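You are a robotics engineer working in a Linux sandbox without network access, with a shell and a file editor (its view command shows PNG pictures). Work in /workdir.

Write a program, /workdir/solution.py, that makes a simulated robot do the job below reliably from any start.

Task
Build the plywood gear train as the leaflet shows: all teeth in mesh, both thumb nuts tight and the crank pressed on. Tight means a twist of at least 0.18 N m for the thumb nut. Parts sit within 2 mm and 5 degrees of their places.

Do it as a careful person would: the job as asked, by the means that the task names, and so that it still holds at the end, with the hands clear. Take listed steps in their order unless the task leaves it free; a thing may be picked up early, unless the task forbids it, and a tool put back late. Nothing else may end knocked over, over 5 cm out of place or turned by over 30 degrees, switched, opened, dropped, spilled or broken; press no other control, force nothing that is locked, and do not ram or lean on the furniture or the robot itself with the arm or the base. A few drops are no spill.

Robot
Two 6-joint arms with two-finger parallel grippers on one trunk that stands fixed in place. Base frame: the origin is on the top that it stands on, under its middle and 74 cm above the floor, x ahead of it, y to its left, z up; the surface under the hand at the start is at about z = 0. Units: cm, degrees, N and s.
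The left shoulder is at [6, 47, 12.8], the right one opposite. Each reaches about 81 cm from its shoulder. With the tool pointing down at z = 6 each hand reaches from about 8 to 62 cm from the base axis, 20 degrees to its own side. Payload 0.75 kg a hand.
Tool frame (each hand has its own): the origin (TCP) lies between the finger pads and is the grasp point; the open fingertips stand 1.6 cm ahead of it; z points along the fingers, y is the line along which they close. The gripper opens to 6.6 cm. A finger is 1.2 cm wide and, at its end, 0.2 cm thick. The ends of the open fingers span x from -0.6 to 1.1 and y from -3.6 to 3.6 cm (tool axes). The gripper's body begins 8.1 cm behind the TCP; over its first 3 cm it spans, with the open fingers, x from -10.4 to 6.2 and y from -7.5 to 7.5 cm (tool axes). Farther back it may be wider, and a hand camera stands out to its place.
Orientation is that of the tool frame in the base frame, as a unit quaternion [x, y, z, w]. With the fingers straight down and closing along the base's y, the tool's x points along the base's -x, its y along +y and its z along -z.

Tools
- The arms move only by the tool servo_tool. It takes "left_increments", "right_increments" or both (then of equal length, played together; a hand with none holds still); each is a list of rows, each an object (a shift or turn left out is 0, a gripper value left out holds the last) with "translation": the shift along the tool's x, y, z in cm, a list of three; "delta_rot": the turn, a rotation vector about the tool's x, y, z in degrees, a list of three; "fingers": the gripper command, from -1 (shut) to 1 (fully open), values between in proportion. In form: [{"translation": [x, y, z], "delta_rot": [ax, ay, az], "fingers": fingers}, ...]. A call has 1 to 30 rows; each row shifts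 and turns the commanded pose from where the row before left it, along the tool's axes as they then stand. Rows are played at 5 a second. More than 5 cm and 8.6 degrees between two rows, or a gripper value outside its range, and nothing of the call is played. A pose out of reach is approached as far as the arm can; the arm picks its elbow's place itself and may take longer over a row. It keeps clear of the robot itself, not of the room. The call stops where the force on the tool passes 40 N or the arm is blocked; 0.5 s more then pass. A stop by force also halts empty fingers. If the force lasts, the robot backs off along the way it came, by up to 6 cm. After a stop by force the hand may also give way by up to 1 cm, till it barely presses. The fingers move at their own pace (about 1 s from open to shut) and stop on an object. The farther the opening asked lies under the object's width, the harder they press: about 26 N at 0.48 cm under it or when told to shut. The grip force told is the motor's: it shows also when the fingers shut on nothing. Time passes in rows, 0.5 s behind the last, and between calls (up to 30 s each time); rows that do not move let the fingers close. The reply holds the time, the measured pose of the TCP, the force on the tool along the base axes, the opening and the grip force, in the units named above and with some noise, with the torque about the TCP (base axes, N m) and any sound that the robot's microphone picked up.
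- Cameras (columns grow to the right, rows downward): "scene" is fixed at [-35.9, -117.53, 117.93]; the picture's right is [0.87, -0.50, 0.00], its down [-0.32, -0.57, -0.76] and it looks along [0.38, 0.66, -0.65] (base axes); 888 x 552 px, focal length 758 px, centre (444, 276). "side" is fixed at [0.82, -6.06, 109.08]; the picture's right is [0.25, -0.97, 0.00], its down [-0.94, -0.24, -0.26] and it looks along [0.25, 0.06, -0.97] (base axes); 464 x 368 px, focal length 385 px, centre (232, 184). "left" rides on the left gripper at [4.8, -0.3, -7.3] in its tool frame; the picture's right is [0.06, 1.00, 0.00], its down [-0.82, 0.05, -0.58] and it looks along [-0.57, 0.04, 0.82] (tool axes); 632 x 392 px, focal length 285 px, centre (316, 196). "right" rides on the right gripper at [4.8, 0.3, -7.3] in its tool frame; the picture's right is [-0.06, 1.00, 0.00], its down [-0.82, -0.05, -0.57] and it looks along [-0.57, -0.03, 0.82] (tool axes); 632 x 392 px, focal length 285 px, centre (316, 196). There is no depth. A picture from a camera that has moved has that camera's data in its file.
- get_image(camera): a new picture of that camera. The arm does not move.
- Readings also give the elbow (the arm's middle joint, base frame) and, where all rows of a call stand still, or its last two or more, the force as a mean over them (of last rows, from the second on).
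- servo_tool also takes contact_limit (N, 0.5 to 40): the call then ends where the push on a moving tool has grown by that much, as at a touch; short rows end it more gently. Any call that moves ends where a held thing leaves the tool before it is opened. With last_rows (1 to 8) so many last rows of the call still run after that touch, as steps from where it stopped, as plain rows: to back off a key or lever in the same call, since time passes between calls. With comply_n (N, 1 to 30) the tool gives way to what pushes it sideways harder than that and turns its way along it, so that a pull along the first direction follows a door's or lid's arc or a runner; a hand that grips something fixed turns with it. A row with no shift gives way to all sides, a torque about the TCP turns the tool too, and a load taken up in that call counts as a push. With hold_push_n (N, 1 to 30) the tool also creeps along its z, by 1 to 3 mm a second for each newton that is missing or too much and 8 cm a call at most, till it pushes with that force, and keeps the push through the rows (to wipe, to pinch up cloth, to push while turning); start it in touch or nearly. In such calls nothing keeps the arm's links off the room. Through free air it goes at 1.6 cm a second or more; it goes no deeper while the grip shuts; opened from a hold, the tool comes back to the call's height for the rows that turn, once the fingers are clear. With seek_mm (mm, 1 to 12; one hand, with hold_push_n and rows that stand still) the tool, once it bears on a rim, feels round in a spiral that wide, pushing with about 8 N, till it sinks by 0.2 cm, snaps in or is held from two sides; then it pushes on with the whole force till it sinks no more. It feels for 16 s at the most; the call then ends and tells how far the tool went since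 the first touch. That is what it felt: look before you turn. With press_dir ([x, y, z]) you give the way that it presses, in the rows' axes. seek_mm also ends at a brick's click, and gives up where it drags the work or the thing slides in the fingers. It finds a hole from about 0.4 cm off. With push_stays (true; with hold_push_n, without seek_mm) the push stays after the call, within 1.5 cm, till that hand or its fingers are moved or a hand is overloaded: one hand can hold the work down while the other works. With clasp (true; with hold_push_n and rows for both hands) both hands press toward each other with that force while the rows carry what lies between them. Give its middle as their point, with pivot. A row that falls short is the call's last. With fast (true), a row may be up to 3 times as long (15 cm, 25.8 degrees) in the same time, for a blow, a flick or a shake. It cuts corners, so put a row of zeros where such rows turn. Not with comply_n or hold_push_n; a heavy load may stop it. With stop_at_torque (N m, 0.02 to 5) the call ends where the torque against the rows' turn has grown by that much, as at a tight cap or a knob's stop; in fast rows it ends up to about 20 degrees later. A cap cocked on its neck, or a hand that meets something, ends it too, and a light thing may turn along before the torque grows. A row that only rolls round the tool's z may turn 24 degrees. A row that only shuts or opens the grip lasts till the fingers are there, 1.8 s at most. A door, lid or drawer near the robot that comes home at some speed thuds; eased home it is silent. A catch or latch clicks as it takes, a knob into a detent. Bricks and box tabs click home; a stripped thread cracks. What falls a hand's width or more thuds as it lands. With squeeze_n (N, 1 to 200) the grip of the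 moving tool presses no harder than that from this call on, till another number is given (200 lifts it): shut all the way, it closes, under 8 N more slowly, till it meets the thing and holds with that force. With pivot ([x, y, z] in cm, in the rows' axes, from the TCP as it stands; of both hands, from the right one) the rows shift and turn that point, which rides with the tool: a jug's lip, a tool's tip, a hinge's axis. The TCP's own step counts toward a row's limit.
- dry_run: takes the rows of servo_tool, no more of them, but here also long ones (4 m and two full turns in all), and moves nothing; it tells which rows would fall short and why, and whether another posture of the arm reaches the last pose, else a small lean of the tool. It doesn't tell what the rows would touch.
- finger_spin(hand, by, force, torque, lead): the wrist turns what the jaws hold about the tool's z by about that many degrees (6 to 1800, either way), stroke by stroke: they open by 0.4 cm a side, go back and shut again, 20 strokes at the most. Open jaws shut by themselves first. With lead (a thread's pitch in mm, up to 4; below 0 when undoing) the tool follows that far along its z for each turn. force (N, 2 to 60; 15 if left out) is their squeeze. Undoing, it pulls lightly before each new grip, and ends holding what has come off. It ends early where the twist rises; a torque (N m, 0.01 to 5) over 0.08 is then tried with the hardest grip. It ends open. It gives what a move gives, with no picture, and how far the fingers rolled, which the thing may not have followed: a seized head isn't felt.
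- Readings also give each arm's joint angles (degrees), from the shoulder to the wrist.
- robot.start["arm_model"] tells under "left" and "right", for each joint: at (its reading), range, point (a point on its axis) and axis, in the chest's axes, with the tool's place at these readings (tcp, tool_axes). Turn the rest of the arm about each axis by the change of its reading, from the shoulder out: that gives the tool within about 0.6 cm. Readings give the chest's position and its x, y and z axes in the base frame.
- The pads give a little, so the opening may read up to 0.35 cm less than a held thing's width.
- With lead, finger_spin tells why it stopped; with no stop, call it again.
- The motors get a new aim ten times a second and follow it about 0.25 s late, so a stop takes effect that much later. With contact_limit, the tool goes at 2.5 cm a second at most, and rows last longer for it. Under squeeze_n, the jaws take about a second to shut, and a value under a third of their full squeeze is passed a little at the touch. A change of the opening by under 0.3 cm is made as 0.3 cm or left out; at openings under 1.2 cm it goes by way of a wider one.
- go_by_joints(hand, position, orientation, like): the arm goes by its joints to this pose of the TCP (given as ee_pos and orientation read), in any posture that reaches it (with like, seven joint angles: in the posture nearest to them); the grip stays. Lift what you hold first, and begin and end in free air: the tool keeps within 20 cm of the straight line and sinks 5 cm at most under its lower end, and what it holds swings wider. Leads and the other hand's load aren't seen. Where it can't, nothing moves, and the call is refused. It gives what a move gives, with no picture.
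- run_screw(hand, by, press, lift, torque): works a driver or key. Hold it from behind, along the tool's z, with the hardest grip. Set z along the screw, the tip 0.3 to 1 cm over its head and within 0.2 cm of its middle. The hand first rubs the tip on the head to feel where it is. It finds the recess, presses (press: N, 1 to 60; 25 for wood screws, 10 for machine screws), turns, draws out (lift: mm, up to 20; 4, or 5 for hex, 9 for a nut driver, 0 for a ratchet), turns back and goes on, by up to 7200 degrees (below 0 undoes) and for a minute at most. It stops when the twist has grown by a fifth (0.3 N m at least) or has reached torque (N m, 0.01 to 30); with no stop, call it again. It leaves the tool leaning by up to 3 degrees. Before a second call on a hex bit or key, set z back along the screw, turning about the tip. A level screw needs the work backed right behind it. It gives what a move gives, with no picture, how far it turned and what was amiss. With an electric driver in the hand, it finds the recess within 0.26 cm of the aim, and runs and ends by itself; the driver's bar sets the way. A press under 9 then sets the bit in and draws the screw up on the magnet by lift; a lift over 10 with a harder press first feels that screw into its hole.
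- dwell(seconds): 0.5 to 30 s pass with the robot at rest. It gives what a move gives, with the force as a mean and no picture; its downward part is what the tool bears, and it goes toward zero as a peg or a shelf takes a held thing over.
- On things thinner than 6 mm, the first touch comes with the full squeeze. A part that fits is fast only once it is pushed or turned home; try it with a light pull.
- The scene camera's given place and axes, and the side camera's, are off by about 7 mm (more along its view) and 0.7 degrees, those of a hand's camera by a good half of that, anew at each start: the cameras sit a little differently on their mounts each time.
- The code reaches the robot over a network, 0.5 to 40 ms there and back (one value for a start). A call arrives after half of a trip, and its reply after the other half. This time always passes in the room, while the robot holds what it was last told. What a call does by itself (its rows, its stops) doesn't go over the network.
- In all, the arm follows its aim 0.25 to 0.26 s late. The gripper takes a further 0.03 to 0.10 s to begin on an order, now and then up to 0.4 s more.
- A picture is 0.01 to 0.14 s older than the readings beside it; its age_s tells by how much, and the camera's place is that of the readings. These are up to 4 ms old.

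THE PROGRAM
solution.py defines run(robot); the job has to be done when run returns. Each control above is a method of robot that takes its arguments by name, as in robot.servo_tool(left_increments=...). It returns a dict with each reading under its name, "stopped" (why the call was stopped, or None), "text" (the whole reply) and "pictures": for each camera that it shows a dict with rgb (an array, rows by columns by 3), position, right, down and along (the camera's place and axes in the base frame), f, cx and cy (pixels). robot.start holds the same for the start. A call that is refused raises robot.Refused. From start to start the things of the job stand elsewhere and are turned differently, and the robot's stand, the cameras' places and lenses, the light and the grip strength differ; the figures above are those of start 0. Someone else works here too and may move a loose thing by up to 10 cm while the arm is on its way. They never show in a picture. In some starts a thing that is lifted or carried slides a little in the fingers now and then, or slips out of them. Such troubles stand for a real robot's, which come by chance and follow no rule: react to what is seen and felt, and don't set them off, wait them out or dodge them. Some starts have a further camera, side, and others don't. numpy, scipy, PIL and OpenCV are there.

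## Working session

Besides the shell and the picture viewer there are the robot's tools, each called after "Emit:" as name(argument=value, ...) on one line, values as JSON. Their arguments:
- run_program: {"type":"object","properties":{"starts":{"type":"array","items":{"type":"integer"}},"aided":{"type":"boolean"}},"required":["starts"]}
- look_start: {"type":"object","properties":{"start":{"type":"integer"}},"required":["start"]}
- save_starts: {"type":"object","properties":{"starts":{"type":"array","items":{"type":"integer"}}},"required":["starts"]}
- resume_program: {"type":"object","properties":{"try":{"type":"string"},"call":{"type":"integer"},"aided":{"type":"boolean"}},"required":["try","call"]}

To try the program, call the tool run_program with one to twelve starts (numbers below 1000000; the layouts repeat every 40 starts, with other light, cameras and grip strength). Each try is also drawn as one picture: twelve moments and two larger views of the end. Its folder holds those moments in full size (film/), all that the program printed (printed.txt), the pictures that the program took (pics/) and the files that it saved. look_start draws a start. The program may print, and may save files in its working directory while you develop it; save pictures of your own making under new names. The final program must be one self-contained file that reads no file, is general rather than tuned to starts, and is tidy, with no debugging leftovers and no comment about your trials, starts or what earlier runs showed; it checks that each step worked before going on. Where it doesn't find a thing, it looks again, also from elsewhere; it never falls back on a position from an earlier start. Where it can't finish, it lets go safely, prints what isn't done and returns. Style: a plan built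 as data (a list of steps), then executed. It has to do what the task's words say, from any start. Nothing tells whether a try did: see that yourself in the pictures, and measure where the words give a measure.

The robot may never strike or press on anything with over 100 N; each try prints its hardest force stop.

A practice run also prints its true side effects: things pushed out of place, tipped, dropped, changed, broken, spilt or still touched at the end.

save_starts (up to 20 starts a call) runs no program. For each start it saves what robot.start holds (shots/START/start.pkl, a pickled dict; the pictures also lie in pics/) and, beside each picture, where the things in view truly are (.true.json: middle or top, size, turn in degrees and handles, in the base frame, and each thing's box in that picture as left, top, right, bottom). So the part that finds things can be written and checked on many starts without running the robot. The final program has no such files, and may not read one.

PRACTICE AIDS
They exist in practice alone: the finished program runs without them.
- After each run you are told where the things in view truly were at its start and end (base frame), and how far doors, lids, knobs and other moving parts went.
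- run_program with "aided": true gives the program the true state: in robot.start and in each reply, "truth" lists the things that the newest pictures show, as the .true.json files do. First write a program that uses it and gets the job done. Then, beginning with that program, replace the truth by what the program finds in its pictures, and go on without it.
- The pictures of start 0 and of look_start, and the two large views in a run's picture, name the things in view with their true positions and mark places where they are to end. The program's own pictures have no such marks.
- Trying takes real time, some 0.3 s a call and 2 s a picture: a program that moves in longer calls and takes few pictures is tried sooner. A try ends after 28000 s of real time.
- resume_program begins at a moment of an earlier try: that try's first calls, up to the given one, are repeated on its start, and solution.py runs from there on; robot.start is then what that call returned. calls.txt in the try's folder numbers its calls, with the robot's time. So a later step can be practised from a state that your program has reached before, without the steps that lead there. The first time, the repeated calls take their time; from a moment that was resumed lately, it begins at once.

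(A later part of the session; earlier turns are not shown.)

```bash
cd /workdir; cat src/p4_bench.py src/p5_ways.py
```

```text
from p3_arm import *

# ---------------------------------------------------------------- what lies where

NEEDED = {"pillar": 2, "thumb nut": 2}


class Bench:
    """What the cameras have shown of the plate, the leaflet and the parts."""

    def __init__(self):
        self.plate = self.leaflet = self.rest = None
        self.noted, self.loose, self.mounted = [], [], []
        self.stirred = set()  # kinds of which a loose part has been moved, and so may have fallen

    def obstacles(self, but=None):
        solids = FIXTURES + [item for part in self.loose + self.mounted if part is not but for item in part.solids]
        for body, pose in ((PLATE + PLATE_TABS, self.plate), (LEAFLET, self.leaflet), (BRIDGE_REST, self.rest)):
            solids += placed(body, pose) if pose is not None else []
        return solids

    def find_plate(self, shots):
        """Finds the plate from each arm's shots, and with it how each hand is misread."""
        sights = []
        patches = [find_patch(list(map(arm.view_of, shots[arm])), "plate", PLATE_TOP, 15.4, 27) for arm in shots]
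        for arm, tried in zip(shots, (patches, patches[::-1])):
            for shot, patch in product(shots[arm], tried):
                if patch is None or sights and sights[-1][1] is shot.reading:
                    continue
                tip = frame(shot.reading[:3, 3])
                model = inv(tip) @ patch @ frame((2.5, -0.5, 0))
                fit = Fit(arm.view_of(shot), [(PLATE, model, False)], tip, [2, 2, 0.7, 4, 4, 4], (40, 24, 12, 6, 3))
                DEBUG("plate0", fit.view, fit, None)  # DEV
                if fit.support > 0.7 and fit.count > 380:
                    sights.append((arm, shot.reading, fit.pose @ model, fit.covariance))
        if {sight[0] for sight in sights} != set(shots):
            return
        first = sights[0][2]
        plate = frame((*first[:2, 3], PLATE_TOP), turn(Z, heading(first[:3, 0])))
        # What the turned wrists do not explain is an error in the plate's place.
        rows, errors, weights = [np.diag([0.15] * 3 + [20] * 6)], [np.zeros(9)], np.r_[[3] * 3, [120] * 3]
        for arm, reading, seen, _ in sights:
            row = np.zeros((6, 9))
            row[:2, :2], row[:, 2] = np.eye(2), np.r_[cross(Z, reading[:3, 3] - plate[:3, 3]), Z]
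            column = 3 + 3 * list(shots).index(arm)
            row[3:, column:column + 3] = Posture(arm.shoulder, reading).wrist_axes
            rows.append(row * weights[:, None])
            errors.append(difference(plate @ inv(seen) @ reading, reading) * weights)
        x, y, yaw = np.linalg.lstsq(np.vstack(rows), np.concatenate(errors), rcond=None)[0][:3]
        self.plate = nudged(plate, np.array([-x, -y, 0, 0, 0, -yaw]))
        for arm, reading, seen, covariance in sights:
            arm.misreading.learn(reading, self.plate @ inv(seen) @ reading, covariance)

    def find_leaflet(self, views):
        patch = find_patch(views, "paper", 0, 3, 42)
        if patch is not None:
            self.leaflet = patch @ frame((-1.5, 0, 0))

    def locate(self, arm, shot):
        """The view of a shot, set right by the plate and what is mounted on it if enough of them shows."""
        view, tool = arm.view_of(shot), arm.true_pose(shot.reading)
        tip, held = frame(tool[:3, 3]), placed(arm.held.kind.body, tool @ arm.hold) if arm.held else []
        model = [(PLATE, inv(tip) @ self.plate, False)]
        model += [(part.kind.body, inv(tip) @ part.pose, 0 < part.kind.period < 360) for part in self.mounted]
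        fit = Fit(view, model, tip, [0.4, 0.4, 0.4, 1, 1, 1], (14, 7, 3), held)
        DEBUG("locate", view, fit, None)  # DEV
        if fit.support < 0.5 or fit.count < 50:
            return view
        LOG('  locate', fit.count, round(fit.support, 2), difference(tip, fit.pose) * [1, 1, 1, 57, 57, 57], np.degrees(fit.spins[abs(fit.spins) > 0.002]))  # DEV
        for part, spin in zip(self.mounted, fit.spins[1:]):
            if length(part.pose[:3, 3] - view.eye) < 24:
                part.pose = spun(part.pose, np.degrees(spin))
        correction = tip @ inv(fit.pose)
        arm.misreading.learn(shot.reading, correction @ tool, fit.covariance)
        return view.seen_from(correction @ view.pose)

    def ground(self, view, pixel, height):
        """Where a mark so high above the plate or the table lies."""
        point = view.on_level(pixel, PLATE_TOP + height)
        if PLATE[0].room(carry(inv(self.plate), [point]) * (1, 1, 0) - Z * 0.5)[0] < 0:
            return point
        return view.on_level(pixel, height)

    def guesses(self, view, kind, pixel, area):
        """The poses worth trying for a part whose first mark is a patch in the picture."""
        colours, marks = zip(*kind.marks)
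        steps = np.arange(-7, 8) * 0.08 * np.sqrt(kind.patch) / 2
        shifts = np.array([(x, y, 0) for x in steps for y in steps])
        for rest in kind.rests + kind.spills * (kind in self.stirred):
            point = self.ground(view, pixel, carry(rest, marks[0])[2])
            local = carry(inv(view.pose), point)
            size = area * local[2] ** 3 / length(local) / view.f ** 2 / kind.patch
            if not (0.3 < size < 2.0 and -4 < point[0] < 68 and abs(point[1]) < 64 and length(local) < 60):
                continue
            if hidden(point[None], view.eye, self.backdrop(), 0.1).any():
                continue
            spins = np.arange(0, (kind.period or 1) if stance(rest) else 360, 4.5 if stance(rest) or marks[1:] else 20)
            poses = [frame(axes=turn(Z, spin)) @ rest for spin in spins]
            poses = [shifted(pose, point - carry(pose, marks[0])) for pose in poses]
            points = np.array([carry(pose, marks) for pose in poses])[:, None] + shifts[:, None]
            scores = np.mean([view.vote(points[:, :, k], colour) for k, colour in enumerate(colours)], axis=0)
            scores -= 0.05 * np.linalg.norm(shifts, axis=1)
            best = scores.max(1)
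            for k in np.argsort(-best) if len(spins) < 20 else np.argsort(-best)[:9:3]:
                if best[k] > 0.12:
                    yield shifted(poses[k], shifts[scores[k].argmax()])

    def backdrop(self):
        """Solids whose colours could be taken for a loose part's."""
        solids = FIXTURES + placed(PLATE[1:], self.plate) + [item for part in self.mounted for item in part.solids]
        return solids + (placed(LEAFLET, shifted(self.leaflet, X)) if self.leaflet is not None else [])

    def sightings(self, view, kinds):
        """What looks like loose parts of these kinds in a view. Where two kinds suit, both are trusted less."""
        found, blockers = [], placed(PLATE, self.plate) + [item for part in self.mounted for item in part.solids]
        for kind in kinds:
            for pixel, area in view.blobs(kind.marks[0][0]):
                fits = []
                for guess in self.guesses(view, kind, pixel, area):
                    reach = int(np.clip(0.9 * view.f / length(guess[:3, 3] - view.eye), 5, 16))
                    fits.append(fit_body(view, kind.body, guess, [0.8, 0.8, 0.25, 1, 1, 8], (reach, 4), blockers))
                if fits:
                    best = max(fits, key=lambda fit: fit.merit)
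                    fit = fit_body(view, kind.body, best.pose, [0.5, 0.5, 0.15, 0.7, 0.7, 5], (4, 3), blockers)
                    DEBUG('sight', view, fit, kind)  # DEV
                    if fit.count > 22 and fit.support > (0.6 if fit.count < 100 else 0.5):
                        found.append(Part(kind, fit.pose, fit.support - length(fit.pose[:3, 3] - view.eye) / 100))
        rivals = [max((other.trust for other in found if other.kind is not part.kind and overlap(part, other)),
                      default=-1) for part in found]
        return [replace(part, trust=part.trust - 1.5 * max(0, rival + 0.2 - part.trust))
                for part, rival in zip(found, rivals)]

    def tumbles(self, part):
        """The other ways in which a part might lie at its place."""
        mark = part.kind.marks[0][1]
        middle = carry(part.pose, mark) * (1, 1, 0) + Z * PLATE_TOP * (part.floor > 1.5)
        for rest, spin in product(part.kind.rests + part.kind.spills, range(0, 360, 24)):
            pose = frame(axes=turn(Z, spin)) @ rest
            yield shifted(pose, middle - carry(pose, mark) * (1, 1, 0))

    def refit(self, view, part):
        """Looks for a loose part close to where it is thought to lie. Returns whether it is there."""
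        kind, blockers = part.kind, self.obstacles(but=part)[len(FIXTURES):]
        blockers = [(solid, pose) for solid, pose in blockers if length(pose[:3, 3] - part.pose[:3, 3]) < 15]
        poses = [spun(part.pose, spin) for spin in wrap(np.arange(0, kind.period % 360 or 1, 6), kind.period or 360)]
        fits = [fit_body(view, kind.body, pose, [0.8, 0.8, 0.3, 1, 1, 5], (20, 10, 4), blockers) for pose in poses]
        best = max(fits, key=lambda fit: fit.merit)
        if kind in self.stirred and kind.spills:
            fits = [fit_body(view, kind.body, pose, [0.8, 0.8, 0.3, 2, 2, 10], (20, 10, 4), blockers)
                    for pose in self.tumbles(part)]
            best = max(best, *fits, key=lambda fit: fit.merit * (1.15 if fit is best else 1))
        fit = fit_body(view, kind.body, best.pose, [0.4, 0.4, 0.3, 1, 1, 4], (5, 3), blockers)
        DEBUG("refit", view, fit, kind)  # DEV
        LOG('  refit', stance(fit.pose), fit.count, round(fit.support, 2), difference(fit.pose, part.pose) * [1, 1, 1, 57, 57, 57], fit.pose[:3, 3])  # DEV
        if fit.support > 0.6 and fit.count > 30 and abs(Part(kind, fit.pose).floor - part.floor) < 0.8:
            part.pose = fit.pose
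        return part.pose is fit.pose

    def inspect(self, view, kind, seat):
        """The pose of a part that sits at or above its seat, or None if the view does not show it there."""
        others = [part for part in self.mounted if part.kind is not kind or apart(part.pose, seat)[0] > 3]
        blockers = placed(PLATE, self.plate) + [item for part in others for item in part.solids]
        spins = wrap(np.arange(0, kind.period % 360 or 1, 9), kind.period or 360)
        fits = [fit_body(view, kind.body, shifted(spun(seat, spin), rise * Z), [0.08, 0.08, 0.4, 1, 1, 6], (10, 5, 3),
                         blockers) for rise in (0, 0.6, 1.2) for spin in spins]
        fit = max(fits, key=lambda fit: fit.support)
        DEBUG("inspect", view, fit, kind)  # DEV
        LOG('  inspect', fit.count, round(fit.support, 2), difference(fit.pose, seat) * [1, 1, 1, 57, 57, 57])  # DEV
        return fit.pose if fit.support > 0.55 and fit.count > 25 else None

    def wanted(self):
        """How many parts of each kind are yet to be mounted."""
        counts = {kind: NEEDED.get(name, 1) - sum(part.kind is kind for part in self.mounted)
                  for name, kind in KINDS.items()}
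        return {kind: count for kind, count in counts.items() if count > 0}

    def missing(self):
        return [kind for kind, count in self.wanted().items() if sum(part.kind is kind for part in self.loose) < count]

    def register(self, view):
        """Takes note of the loose parts in a view."""
        self.noted += self.sightings(view, self.wanted())
        self.sort_out()

    def sort_out(self):
        """Takes the best seen of all that was noted to be the loose parts, as far as they have room."""
        wanted, self.loose = self.wanted(), []
        for part in sorted(self.noted, key=lambda part: -part.trust - 0.04 * part.kind.radius):
            if wanted.get(part.kind) and not any(overlap(part, other) for other in self.loose):
                wanted[part.kind] -= 1
                self.loose.append(part)
                if part.kind.name == "bridge" and (self.rest is None or abs(part.floor - 1.4) < 0.3):
                    self.rest = part.pose

    def lay(self, part):
        """Takes note of a part that a hand has let go."""
        self.noted.append(replace(part, trust=1.0))
        self.sort_out()

    def forget(self, part):
        """Strikes out all sightings of a part at its place."""
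        self.stirred.add(part.kind)
        self.noted = [other for other in self.noted if not (other.kind is part.kind and overlap(part, other))]
        self.loose = [other for other in self.loose if other in self.noted]


def overlap(part, other):
    """Whether two parts would lie in each other."""
    for a, b in ((part, other), (other, part)):
        middle = carry(b.pose, [b.kind.marks[0][1]])
        for solid, pose in a.solids:
            level = middle * (1, 1, 0) + Z * carry(pose, Z * np.mean(solid.span))[2]
            if solid.room(carry(inv(pose), level))[0] < 0.7:
                return True
    return False
from p4_bench import *

# ---------------------------------------------------------------- choosing grips and ways

TRAVEL = 9.3       # height that the hand and its load keep on their way
BACK_OFF = 6.0     # from so far behind its grip the hand looks at a part
TABLE = [block((-100, 200), (-200, 200), (-50, -0.1))]
TILTS = (0, 10, 20, 30, 40, 47, -12, -22, -30)
LEANS = {1: 0, 0: 19, -1: 100}  # by a part's stance: how far from upright it may be let go to come down better


def clearance(poses, points, obstacles):
    """For each pose of the tool, the least room between points that ride with it and the obstacles, up to 9 cm."""
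    cloud = np.vstack([carry(pose, points) for pose in poses])
    low, high, room = cloud.min(0), cloud.max(0), np.full(len(cloud), 9.0)
    for solid, pose in obstacles:
        if np.maximum(low - pose[:3, 3], pose[:3, 3] - high)[:2].max() < solid.radius + 9:
            room = np.minimum(room, solid.room(carry(inv(pose), cloud)))
    return room.reshape(len(poses), -1).min(1)


def raised(tool, points):
    """The tool's pose at the height for travelling."""
    return shifted(tool, Z * max(0.0, TRAVEL - carry(tool, points)[:, 2].min()))


def backed(tool, distance):
    return tool @ frame((0, 0, -distance))


def grips(part, pinch, tilt):
    """Poses of the tool that hold a part as it lies."""
    place, (low, high) = carry(part.pose, pinch.at), pinch.heights
    base = frame((*place[:2], part.floor), turn(Z, heading(part.pose[:3, 0 if pinch.stance else 2])))
    low = low if part.floor > 0.85 else max(low, 0.12)
    depth, (cosine, sine, _) = min(0.65, (high - low) / 2), np.abs(radial(np.radians(tilt)))
    pad = np.array([pinch.across, 0, FINGERTIP[2] - depth])
    point = Z * (low + depth * cosine + 0.49 * sine)
    return [base @ frame(point - attitude(yaw, tilt) @ pad, attitude(yaw, tilt)) for yaw in pinch.yaws]


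def cheapest(arm, tools, opening, obstacles, load=(), approach=(0,), margin=1.0, floor=0.0):
    """The cost of the easiest of some poses of the tool, and its number; the cost is infinite if none will do."""
    hand, costs = hand_points(opening), np.full(len(tools), np.inf)
    points = np.vstack([hand, *load])
    for k, tool in enumerate(tools):
        posture = Posture(arm.shoulder, tool)
        if posture.possible(margin) and all(Posture(arm.shoulder, raised(backed(tool, back), points)).possible(margin)
                                            for back in {0, approach[-1]}):
            costs[k] = ((posture.roll / 110) ** 2 + (posture.twist / 50) ** 2 + angle_between(tool[:3, 2], -Z) / 20
                        + max(0, posture.span - 52) / 5 + apart(tool, arm.reading)[1] / 150
                        + sum(3 * np.exp(-length(np.divide(apart(tool, other), (3, 40))) ** 2) for other in arm.shunned))
    chosen = np.flatnonzero(np.isfinite(costs))
    if len(chosen):
        poses = [backed(tools[k], back) for k in chosen for back in approach]
        room = clearance(poses, hand, obstacles + placed(TABLE, frame(floor * Z)) + SHOULDER_ROOM)
        room = room.reshape(len(chosen), -1).min(1)
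        costs[chosen] += np.where(room < 0.6 * margin - 0.3, np.inf, 6 * np.maximum(0, 1.2 - room))
    return costs.min(), int(costs.argmin())


@dataclass
class Transfer:
    """How one arm brings a part to one of some goals."""
    arm: Arm
    part: Part
    pinch: Pinch
    tilt: float = 0.0
    cost: float = 0.0
    hold: np.ndarray = None
    goals: list = None
    goal: np.ndarray = None  # the easiest of them

    def grip(self, obstacles, margin=0.0):
        """The cost of the best grip on the part where it now lies, and that grip."""
        tools, floor = grips(self.part, self.pinch, self.tilt), min(self.part.floor, 0)
        cost, k = cheapest(self.arm, tools, self.pinch.opening, obstacles, (), (0, 3, BACK_OFF), margin, floor)
        return cost + abs(self.pinch.at[1]) / 3, tools[k]


def transfers(arms, part, obstacles, tilts, margin=1.0):
    """The ways to take a part, the easiest first."""
    options = []
    for arm, pinch, tilt in product(arms, part.pinches, tilts):
        cost, tool = Transfer(arm, part, pinch, tilt).grip(obstacles, margin)
        if np.isfinite(cost):
            options.append(Transfer(arm, part, pinch, tilt, cost, part.hold_in(tool)))
    return sorted(options, key=lambda option: option.cost)


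def best_transfer(options, goals, obstacles):
    """The easiest of the ways to take a part that also gets it to a goal, or None."""
    best = None
    for option in options:
        if best and option.cost > best.cost:
            break
        tools, load = [goal @ inv(option.hold) for goal in goals], carry(option.hold, option.part.kind.points)
        cost, k = cheapest(option.arm, tools, option.pinch.opening, obstacles, [load])
        if option.cost + cost < (best.cost if best else np.inf):
            best = replace(option, cost=option.cost + cost, goals=goals, goal=goals[k])
    return best


def steep(options):
    """Of the ways to take a part, those from which the hand can turn it as far as it is to be righted."""
    return [option for option in options if angle_between(option.hold[:3, 2], -Z) < LEANS[option.pinch.stance] + 51]


def poses_at(spot, kind, attitudes, step):
    """Poses in which a part touches the table at a spot, facing this way or that."""
    return [frame(spot - Z * (kind.points @ axes[2]).min(), turn(Z, spin) @ axes)
            for spin in range(0, 360, step) for axes in attitudes]


def righted_poses(part, spot):
    """Poses in which a part may be let go at a spot to stand, or, if it is upside down, to stay on its side."""
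    lean = LEANS[stance(part.pose)]
    return poses_at(spot, part.kind, [turn(X, angle) for angle in {-lean, lean}], 15)


def lying_poses(part, spot):
    """Poses in which a part lies at a spot as it lies now."""
    return poses_at(spot, part.kind, [levelled(part.pose)[:3, :3]], 30)


def free_spots(part, goal, arms, obstacles):
    """Free places on the table, those first that suit the arm nearest to the part and the one nearest to its goal."""
    spots = np.array([(x, y, 0) for x in range(8, 58, 3) for y in range(-42, 43, 3)], float)
    room = clearance(list(map(frame, spots)), [0.1 * Z], obstacles) - part.kind.radius
    users = [min(arms, key=lambda arm: length(arm.shoulder - pose[:3, 3])) for pose in (part.pose, goal)]
    costs = np.linalg.norm(spots - goal[:3, 3], axis=1) / 8 - (0 if part.upright else room / 2)
    for arm in users:
        costs += np.maximum(0, np.abs(np.linalg.norm(spots - arm.shoulder, axis=1) - 40) - 8) ** 2 / 8
    return [spots[k] for k in np.argsort(costs) if room[k] > 2.5]


def plan_transfer(arms, part, goals, tilts, obstacles):
    """The next transfer of a part: to a goal, or to a free spot from which it gets there more easily. Or None."""
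    def onward(pose, allowed):
        moved = Part(part.kind, levelled(pose))
        return transfers(arms, replace(moved, pose=shifted(moved.pose, -Z * moved.floor)), obstacles, allowed)

    options = transfers(arms, part, obstacles, TILTS) or transfers(arms, part, obstacles, TILTS, 0.2)
    direct = best_transfer([option for option in options if part.upright and option.tilt in tilts], goals, obstacles)
    if direct and (direct.cost < 5 or part.kind.name == "bridge"):
        return direct
    spots = free_spots(part, goals[0], arms, obstacles)
    plans = [(direct.cost - 4, direct)] if direct else []
    for spot in spots[:60] if part.upright else spots[:160:2]:
        first = best_transfer(steep(options), righted_poses(part, spot), obstacles)
        second = first and best_transfer(onward(first.goal, tilts), goals, obstacles)
        if second or first and not part.upright:
            if part.kind.period == 360:
                first.goals = [goal for goal in first.goals if apart(goal, first.goal)[1] < 20]
            plans.append((first.cost + (second.cost if second else 10), first))
        if len(plans) > 3:
            break
    # Where a fallen part cannot be righted as it lies, it is first laid somewhere else.
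    for spot in spots[:120:3] if not plans and not part.upright else ():
        for pose in lying_poses(part, spot):
            first = best_transfer(options, [pose], obstacles)
            second = first and steep(onward(pose, (40, -30)))
            if second:
                plans.append((first.cost + 2 * second[0].cost, first))
        if len(plans) > 12:
            break
    return min(plans, key=lambda plan: plan[0])[1] if plans else None


def way_to(arm, goal, obstacles):
    """Poses that lead a hand and its load to a goal: up, across, and down."""
    points = np.vstack([hand_points(FULL_OPENING)] + ([carry(arm.hold, arm.held.kind.points)] if arm.held else []))
    tall = [(solid, pose) for solid, pose in obstacles + SHOULDER_ROOM if solid.span[1] > 8]
    ends = [raised(pose, points) for pose in (arm.pose, goal)]
    enough, ways = min(2.5, clearance(ends, points, tall).min() - 0.2), []
    for pull, lift in ((0, 0), (0, 4), (6, 0), (6, 5), (12, 5), (-6, 5), (12, 12), (18, 8)):
        vias = [arm.from_polar(arm.polar(end) + (0, -pull, lift, 0, 0, 0)) for end in ends] if pull or lift else []
        way = [ends[0], *vias, ends[1]]
        poses = [pose for start, end in zip(way, way[1:]) for pose in arm.route(start, end)]
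        room = min(clearance(poses, points, tall).min(), enough)
        room -= 3 * (not all(Posture(arm.shoulder, pose).possible(0.3) for pose in poses[2:-2]))
        room -= max(0, TRAVEL - 0.8 - min(carry(pose, points)[:, 2].min() for pose in poses))
        ways.append((room, way))
        if room >= enough:
            break
    way = [arm.pose] + max(ways, key=lambda item: item[0])[1] + [goal]
    return [pose for before, pose in zip(way, way[1:-1]) if max(apart(before, pose)) > 0.3] + [goal]
```

```bash
cd /workdir; cat src/p6_job.py
```

```text
from p5_ways import *

# ---------------------------------------------------------------- the job


@dataclass
class Step:
    """Something to do with a part on a peg. Its seat is the height of its underside above the plate."""
    action: str
    part: str
    peg: str
    seat: float = 0.0
    tilts: tuple = (0, 10, 20, -12)  # of the hand that mounts it
    spin: float = None               # the way it faces on the plate, if that is given
    mesh: tuple = None               # its teeth, the gear that they engage, and that gear's teeth
    threaded: bool = False

    def __str__(self):
        return f"{self.action} the {self.part} on the {self.peg}"


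PLAN = [
    Step("mount", "short spacer", "middle axle"),
    Step("mount", "tall spacer", "right axle"),
    Step("mount", "yellow gear", "left axle"),
    Step("mount", "blue gear", "front axle", mesh=(14, "yellow gear", 20)),
    Step("mount", "green gear", "middle axle", 1.1, mesh=(20, "yellow gear", 10)),
    Step("mount", "red gear", "right axle", 2.2, mesh=(18, "green gear", 10)),
    Step("mount", "pillar", "left stud"),
    Step("mount", "pillar", "right stud"),
    Step("mount", "bridge", "studs", 4.1, tilts=(0, 10, 20, 30), spin=0),
    Step("mount", "thumb nut", "left stud", 4.7, tilts=(0,), threaded=True),
    Step("tighten", "thumb nut", "left stud", 4.7),
    Step("mount", "thumb nut", "right stud", 4.7, tilts=(0,), threaded=True),
    Step("tighten", "thumb nut", "right stud", 4.7),
    Step("mount", "crank", "shaft", 3.05, tilts=(0, 10), spin=-90),
    Step("press", "crank", "shaft", 3.05, spin=-90),
]

# Where the left hand looks from, as x, y, yaw and tilt; the right hand mirrors it.
LOOKOUTS = [(28, 48, -85, 0), (29, 35, -85, 0), (28, 22, -80, 0), (24, 9, -80, 0), (12, 24, 0, -12)]
MORE_LOOKOUTS = [(44, 42, 0, 8), (44, 22, 0, 8), (32, 16, 0, 0), (20, 12, 0, 0), (14, 6, -80, 0), (4, 22, -70, 0),
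                 (24, 40, 0, -12)]
PARKING = (28, 47, 0, 0)
SEATED, TIGHT = 0.08, 0.21  # twists of a nut in N m, beyond the wrist's friction
SWING = 150                 # the wrist rolls so far to either side in a stroke
PITCH = 0.1                 # of the studs' thread


class Job:
    def __init__(self, robot):
        self.robot, self.bench = robot, Bench()
        self.arms = [Arm(robot, side) for side in ("left", "right")]
        self.out = list(self.arms)  # the arms that are not parked

    # ------------------------------------------------------------ getting about

    def station(self, arm, stop, height):
        x, y, yaw, tilt = stop
        return frame((x, y * arm.sign, height), attitude(yaw * arm.sign, tilt))

    def park(self, arm):
        arm.move(*way_to(arm, self.station(arm, PARKING, 22), self.bench.obstacles()))
        self.out.remove(arm)

    def travel(self, arm, goal, **options):
        for other in [other for other in self.out if other is not arm]:
            self.park(other)
        self.out = [arm]
        arm.move(*way_to(arm, goal, self.bench.obstacles()), **options)

    def look(self, arm):
        """The view from where a hand stands. The hand learns from it where it is and how it holds its part."""
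        shot = arm.photograph()
        if arm.held and not arm.refit_hold(shot):
            raise Trouble(f"the {arm.held.kind.name} is not in the hand as it should be")
        return self.bench.locate(arm, shot)

    # ------------------------------------------------------------ finding things

    def tour(self, arm, stops):
        for stop in stops:
            self.travel(arm, self.station(arm, stop, 26), opening=FULL_OPENING)
            yield arm.photograph()

    def survey(self):
        bench, shots = self.bench, {}
        for arm in self.arms[::-1]:
            shots[arm] = list(self.tour(arm, LOOKOUTS))
            arm.calibrate(shots[arm])
        bench.find_plate(shots)
        if bench.plate is None:
            for arm in self.arms:
                shots[arm] += self.tour(arm, MORE_LOOKOUTS[2:5])
            bench.find_plate(shots)
        if bench.plate is None:
            raise Trouble("the plate was not found")
        views = [bench.locate(arm, shot) for arm in self.arms for shot in shots[arm]]
        bench.find_leaflet(views)
        for view in views:
            bench.register(view)
        self.search(MORE_LOOKOUTS)
        LOG('survey', bench.plate[:2, 3], [(p.kind.name, p.pose[:3, 3].round(1).tolist(), round(float(p.trust), 2)) for p in bench.loose])  # DEV

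    def search(self, stops):
        """Looks from one place after another for as long as a part is missing."""
        for arm in sorted(self.arms, key=lambda arm: arm not in self.out):
            for stop in stops:
                if not self.bench.missing():
                    return
                LOG('search', [k.name for k in self.bench.missing()])  # DEV
                self.travel(arm, self.station(arm, stop, 26), opening=FULL_OPENING)
                self.bench.register(self.look(arm))

    def look_round(self, arm):
        """Looks for what is missing, first from several sides about the place where a hand is."""
        for part in self.bench.noted:
            part.trust = min(part.trust, 0.3 + 0.1 * part.trust)
        tools = [frame(arm.pose[:3, 3] * (1, 1, 0) + turn(Z, yaw) @ (-7, 0, 21), attitude(yaw, tilt))
                 for yaw in range(0, 360, 30) for tilt in (-6, 12)]
        while tools:
            cost, k = cheapest(arm, tools, FULL_OPENING, self.bench.obstacles())
            if not np.isfinite(cost):
                break
            self.travel(arm, tools[k], opening=FULL_OPENING)
            self.bench.register(self.look(arm))
            tools = [tool for tool in tools if self.bench.missing() and apart(tool, tools[k])[1] > 80]
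        self.search(LOOKOUTS + MORE_LOOKOUTS)

    # ------------------------------------------------------------ taking and setting down

    def check_on(self, arm, part):
        """Looks where exactly a part lies that a hand is about to take."""
        if not self.bench.refit(self.look(arm), part):
            self.bench.forget(part)
            raise Trouble(f"the {part.kind.name} is no longer where it was")

    def take(self, transfer):
        """Takes a part up. Returns False if it turns out to lie so that a new plan is needed."""
        arm, part, bench = transfer.arm, transfer.part, self.bench
        pinch, planned = transfer.pinch, replace(part)
        self.travel(arm, backed(transfer.grip(bench.obstacles(part))[1], BACK_OFF), opening=pinch.opening)
        self.check_on(arm, part)
        cost, tool = transfer.grip(bench.obstacles(part))
        if not np.isfinite(cost) or not part.lies_like(planned):
            return False
        arm.move(backed(tool, 4), tool, step=1.5)
        self.check_on(arm, part)
        if not part.lies_like(planned):
            arm.move(backed(tool, BACK_OFF), step=2)
            return False
        tool = min(grips(part, pinch, transfer.tilt), key=lambda grip: apart(grip, tool)[1])
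        if arm.settle(tool, [FINGERTIP], 0.12, upward=0.6) < 0.4:
            arm.set_fingers(0)
        LOG('  closed', arm.opening, pinch.width)  # DEV
        if abs(arm.opening - pinch.width + 0.15) > 0.5:
            arm.set_fingers(pinch.opening)
            arm.shunned.append(tool)
            raise Trouble(f"the hand did not get hold of the {part.kind.name}")
        hold = part.hold_in(arm.pose)
        arm.held, arm.hold = part, shifted(hold, -Y * carry(hold, pinch.at)[1])
        bench.forget(part)
        bench.forget(planned)
        arm.shift(2 * Z)
        return True

    def let_go(self, arm):
        part = arm.held
        arm.set_fingers(min(arm.opening + 1.5, FULL_OPENING))
        part.pose, arm.held = arm.pose @ arm.hold, None
        return part

    def choose(self, arm, goals):
        """The goal to which a hand brings its part most easily."""
        cost, k = cheapest(arm, [goal @ inv(arm.hold) for goal in goals], min(arm.opening + 1.5, FULL_OPENING),
                           self.bench.obstacles(), [carry(arm.hold, arm.held.kind.points)], margin=0)
        if not np.isfinite(cost):
            raise Trouble(f"the {arm.side} hand cannot get there with the {arm.held.kind.name}")
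        return goals[k]

    def set_down(self, arm, goals):
        goal = self.choose(arm, goals)
        self.travel(arm, shifted(goal, 2.5 * Z) @ inv(arm.hold))
        shot = arm.photograph()
        arm.refit_hold(shot)
        self.bench.locate(arm, shot)
        arm.move(shifted(goal, -0.05 * Z) @ inv(arm.hold), step=0.8)
        part = self.let_go(arm)
        part.pose = levelled(shifted(part.pose, -Z * part.floor))
        self.bench.lay(part)
        arm.move(backed(arm.pose, BACK_OFF), step=2)

    # ------------------------------------------------------------ mounting

    def goals(self, step):
        """The poses in which a step's part may end."""
        seat = self.bench.plate @ frame((*PEGS[step.peg][:2], step.seat))
        if step.spin is not None:
            return [spun(seat, step.spin)]
        if not step.mesh:
            return [spun(seat, spin) for spin in range(0, 360, 12)]
        teeth, name, other_teeth = step.mesh
        other = inv(seat) @ next(part.pose for part in self.bench.mounted if part.kind.name == name)
        towards = heading(other[:3, 3])
        phase = (towards + 180 - heading(other[:3, 0])) * other_teeth / 360
        return [spun(seat, towards + (k + phase - 0.5) * 360 / teeth) for k in range(teeth)]

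    def aim(self, arm, step, height, slack=0.0):
        """The pose of the tool that holds its part at a height over the plate, in line with the nearest goal.

        Within slack of that line the part stays where it is."""
        held = arm.pose @ arm.hold
        goal = min(self.goals(step), key=lambda goal: apart(goal, held)[1])
        if not arm.held.kind.period:
            goal = spun(goal, heading(inv(goal)[:3, :3] @ held[:3, 0]))
        aside = (held - goal)[:3, 3] * (1, 1, 0)
        return shifted(goal, unit(aside) * min(length(aside), slack) + Z * (height - step.seat)) @ inv(arm.hold)

    def height(self, arm):
        """Of the held part's underside over the plate."""
        return (arm.pose @ arm.hold)[2, 3] - PLATE_TOP

    def sink(self, arm, step, height):
        """Inches the held part down past a height, as long as it follows. Returns whether it gets there."""
        for k in range(4):
            before = self.height(arm)
            slack = 0.12 * (before < PEGS[step.peg][2] - 0.3)
            arm.inch(self.aim(arm, step, max(height - 0.35, before - 0.75), slack), arm.hold[:3, 3])
            LOG('  sink', round(self.height(arm) - height, 2), (arm.pose @ arm.hold)[:2, 3] - self.goals(step)[0][:2, 3], arm.force)  # DEV
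            if self.height(arm) < height or k and self.height(arm) > before - 0.12:
                break
        return self.height(arm) < height

    def seen_level(self, arm):
        """Whether the held part is seen to be level, as it is when a peg is in its bore."""
        self.look(arm)
        LOG('  level', round(angle_between((arm.pose @ arm.hold)[:3, 2], Z), 1), round(self.height(arm), 2))  # DEV
        return angle_between((arm.pose @ arm.hold)[:3, 2], Z) < 5

    def thread(self, arm, step, feel):
        """Tries to get the held part onto the tip of its peg, with feel also by feeling round. Returns whether it is on."""
        tip = PEGS[step.peg][2]
        entered = tip - (0.3 if step.threaded else 0.5)
        arm.move(self.aim(arm, step, tip + 0.7), step=0.6)
        self.look(arm)
        arm.settle(self.aim(arm, step, tip + 0.35), carry(arm.hold, arm.held.kind.points), 0.08)
        if not self.sink(arm, step, entered) and feel and self.seen_level(arm) and self.height(arm) > entered + 0.1:
            arm.push(6, seek_mm=3)
            LOG('  seek', round(self.height(arm) - tip, 2), (arm.pose @ arm.hold)[:2, 3] - self.goals(step)[0][:2, 3])  # DEV
        return self.seen_level(arm) and self.height(arm) < entered + 0.1

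    def lower(self, arm, step):
        """Lowers the held part along its peg. Returns whether it gets to its seat."""
        arm.move(self.aim(arm, step, step.seat + (1.0 if step.mesh else 0.4)), step=0.6)
        if step.mesh:
            self.look(arm)
            arm.settle(self.aim(arm, step, step.seat + 0.95, 0.12), carry(arm.hold, arm.held.kind.points), 0.1, 0.15)
        if self.sink(arm, step, step.seat + 0.2):
            return True
        if self.seen_level(arm) and self.height(arm) > step.seat + 0.2:
            arm.push(5, rocking=3 if step.mesh else 0)
            LOG('  pushed', round(self.height(arm) - step.seat, 2))  # DEV
        return self.seen_level(arm) and self.height(arm) < step.seat + 0.25

    def place(self, arm, step):
        """Brings the held part to its seat, a nut onto its thread. Returns whether it is then seen to sit there."""
        tip = PEGS[step.peg][2]
        for attempt in range(7):
            goal = self.choose(arm, self.goals(step))
            self.travel(arm, shifted(goal, Z * (tip + 2.2 - step.seat)) @ inv(arm.hold))
            self.look(arm)
            arm.heard = ""
            if self.thread(arm, step, attempt and step.peg != "studs") and (step.threaded or self.lower(arm, step)):
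                break
            LOG('RETRY', step)  # DEV
            arm.shift(Z * (tip + 1.5 - self.height(arm)), step=0.6)
        else:
            raise Trouble(f"the {step.part} does not go onto the {step.peg}")
        if step.threaded:
            arm.roll(SWING - arm.posture.roll, 12, stop_at_torque=SEATED)
        self.let_go(arm)
        arm.shift(Z * max(tip + 1 - step.seat, 3), step=1.5)
        return self.accept(arm, step)

    def accept(self, arm, step):
        """Takes note of the part that was left on a step's peg. Returns whether it is seen to sit right."""
        bench, kind, seat = self.bench, KINDS[step.part], self.goals(step)[0]
        seen = bench.inspect(self.look(arm), kind, seat)
        if seen is None:
            raise Trouble(f"the {step.part} is not to be seen on the {step.peg}")
        askew = step.spin is not None and apart(levelled(seen), seat)[1] > 3.5
        if askew or seen[2, 3] - seat[2, 3] > (0.85 if step.threaded else 0.25):
            bench.lay(Part(kind, seen))
            return False
        bench.mounted.append(Part(kind, frame((seen if step.threaded else seat)[:3, 3], levelled(seen)[:3, :3])))
        bench.stirred.discard(kind)
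        return True

    def mount(self, step):
        """Brings a step's part to its seat or nearer to it. Returns whether the step is done."""
        bench, goals = self.bench, self.goals(step)
        parts = [part for part in bench.loose if part.kind.name == step.part]
        plans = (plan_transfer(self.arms, part, goals, step.tilts, bench.obstacles(part))
                 for part in sorted(parts, key=lambda part: -part.pose[1, 3]))
        transfer = next(filter(None, plans), None)
        if transfer is None:
            raise Trouble(f"no way was found to bring the {step.part}" if parts else f"the {step.part} was not found")
        LOG('transfer', step.part, stance(transfer.part.pose), transfer.part.pose[:3, 3].round(1), transfer.arm.side, transfer.tilt, transfer.pinch.width, round(transfer.cost, 1), transfer.goals is goals)  # DEV
        if not self.take(transfer):
            return False
        if transfer.goals is goals:
            return self.place(transfer.arm, step)
        self.set_down(transfer.arm, transfer.goals)
        return False

    # ------------------------------------------------------------ fastening

    def reach_over(self, step):
        """Brings a hand over the part that is mounted on a step's peg. Returns the arm and the part."""
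        seat = self.goals(step)[0]
        part = min((part for part in self.bench.mounted if part.kind.name == step.part),
                   key=lambda part: apart(part.pose, seat)[0])
        options = [(arm, *Transfer(arm, part, pinch).grip(self.bench.obstacles(part)))
                   for arm, pinch in product(self.arms, part.pinches)]
        arm, _, tool = min(options, key=lambda option: option[1] + 3 * (option[0] not in self.out))
        if length((tool - arm.pose)[:2, 3]) > 1.5:
            self.travel(arm, backed(tool, 3), opening=part.kind.pinches[0].opening)
            self.look(arm)
        return arm, part

    def rise_and_check(self, arm, step, part):
        """Returns whether a part that a hand has worked on is seen to be down on its seat."""
        arm.shift(3 * Z)
        seat = frame(self.goals(step)[0][:3, 3], part.pose[:3, :3])
        seen = self.bench.inspect(self.look(arm), part.kind, seat)
        if seen is None:
            raise Trouble(f"the {step.part} is not to be seen on the {step.peg}")
        part.pose = levelled(seen)
        return seen[2, 3] - seat[2, 3] < 0.15

    def regrip(self, arm, nut, careful):
        """Rolls the open hand back and takes the nut anew. Returns the friction that was felt in the wrist."""
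        pinch = nut.kind.pinches[0]
        arm.set_fingers(pinch.opening)
        if careful:
            arm.shift(Z * max(0.0, nut.pose[2, 3] + 2 - carry(arm.pose, FINGERTIP)[2]))
        arm.roll(-30 * round((SWING + arm.posture.roll) / 30))
        friction = abs(arm.torque)
        if careful:
            self.look(arm)
        grip = frame(nut.pose[:3, 3] + Z * (FINGERTIP[2] + 0.5), attitude(heading(-arm.pose[:3, 0])))
        arm.settle(grip, [FINGERTIP], 0.13, upward=0.9)
        arm.set_fingers(0)
        arm.relax()
        return friction

    def twist(self, arm, friction):
        """Turns a nut that has met its seat on in small steps. Returns the twist that it has borne."""
        twists, width = [0.0, 0.0], arm.opening
        while len(twists) < 20 and max(twists[:-4], default=0) < 0.12 and arm.opening > width - 0.15:
            arm.roll(4, 2.5)
            twists.append(arm.torque - friction)
            LOG('   twist', round(arm.torque, 2), round(arm.posture.roll, 1), arm.opening)  # DEV
        return sorted(twists)[-2]

    def tighten(self, step):
        """Runs a nut down stroke by stroke and twists it. Returns whether it is felt and seen to be tight."""
        (arm, nut), frictions, seated = self.reach_over(step), [], False
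        for stroke in range(16):
            slipped = arm.opening < nut.kind.pinches[0].width - 0.3
            frictions.append(self.regrip(arm, nut, slipped or not stroke))
            if not seated:
                seated = arm.roll(SWING - arm.posture.roll, 12, stop_at_torque=SEATED)
                LOG('  stroke', round(carry(arm.pose, FINGERTIP)[2] - 6.5, 2), round(arm.torque, 2), round(frictions[-1], 2), round(arm.posture.roll), arm.opening, self.robot.log[-1][2][arm.side + '_grip_force'], bool(seated))  # DEV
                nut.pose[2, 3] = max(PLATE_TOP + step.seat, nut.pose[2, 3] - PITCH * SWING / 180)
                continue
            twist = self.twist(arm, np.median(frictions))
            LOG('  twisted', round(twist, 2), np.median(frictions))  # DEV
            if twist > TIGHT:
                arm.set_fingers(nut.kind.pinches[0].opening)
                return self.rise_and_check(arm, step, nut)
            seated = twist > SEATED
        raise Trouble(f"the {step.part} does not come tight")

    def press(self, step):
        """Presses on the crank's hub with a fingertip either side of the shaft. Returns whether it is home."""
        arm, crank = self.reach_over(step)
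        axes = attitude(heading(-arm.pose[:3, 0]))
        on_hub = frame(carry(crank.pose, Z * crank.kind.body[0].span[1]) - axes @ FINGERTIP, axes)
        arm.settle(shifted(on_hub, Z), [FINGERTIP], 0.3, upward=1)
        arm.set_fingers(1.55)
        self.look(arm)
        arm.settle(shifted(on_hub, 0.3 * Z), [FINGERTIP], 0.07)
        for _ in range(2):
            arm.inch(shifted(on_hub, -0.1 * Z), FINGERTIP)
        LOG('  on hub', carry(inv(crank.pose), carry(arm.pose, FINGERTIP)), arm.force, arm.opening)  # DEV
        for newtons in (15, 22, 30):
            arm.push(newtons)
            LOG('  press', newtons, carry(inv(crank.pose), carry(arm.pose, FINGERTIP)), arm.force, arm.opening, arm.heard)  # DEV
            if "snap" in arm.heard:
                break
        return self.rise_and_check(arm, step, crank) and "snap" in arm.heard

    # ------------------------------------------------------------ carrying out a step

    def free_hand(self):
        """The working hand comes up and puts aside what it still holds. Returns its arm."""
        arm = self.out[-1]
        arm.play([{}] * 3)
        if arm.opening < 0.8:
            arm.held = None
        if not arm.held:
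            arm.set_fingers(min(arm.opening + 1, FULL_OPENING))
        arm.shift(Z * max(0.0, TRAVEL + 3 - arm.pose[2, 3]))
        if arm.held:
            part, obstacles = Part(arm.held.kind, arm.pose @ arm.hold), self.bench.obstacles()
            spots = free_spots(part, part.pose, [arm], obstacles)
            self.set_down(arm, [pose for spot in spots[:6] for pose in lying_poses(part, spot)])
        return arm

    def recover(self, step):
        """Sees how things stand after trouble. Returns whether the step's part has ended on its seat after all."""
        arm = self.free_hand()
        if step.action == "mount" and length((arm.pose - self.goals(step)[0])[:2, 3]) < 5:
            with suppress(Trouble):
                return self.accept(arm, step)
        self.look_round(arm)
        return False

    def perform(self, step):
        troubles, upset = 0, False
        for _ in range(16):
            try:
                if self.recover(step) if upset else getattr(self, step.action)(step):
                    return
                upset = False
            except Trouble as trouble:
                LOG('TROUBLE', trouble)  # DEV
                troubles, upset = troubles + 1, True
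                if troubles > 5:
                    raise
        raise Trouble(f"the {step.part} does not stay in its place")

    def withdraw(self):
        """Frees and parks the hands."""
        with suppress(Trouble):
            self.free_hand()
        for arm in list(self.out):
            if arm.held:
                self.let_go(arm)
            with suppress(Trouble):
                self.park(arm)


def run(robot):
    job, to_do = Job(robot), list(PLAN)
    try:
        job.survey()
        while to_do:
            job.perform(to_do[0])
            to_do.pop(0)
    except (Trouble, robot.Refused) as trouble:
        print(f"Stopped, because {trouble}. Not done:", "; ".join(map(str, to_do)))
    job.withdraw()
```

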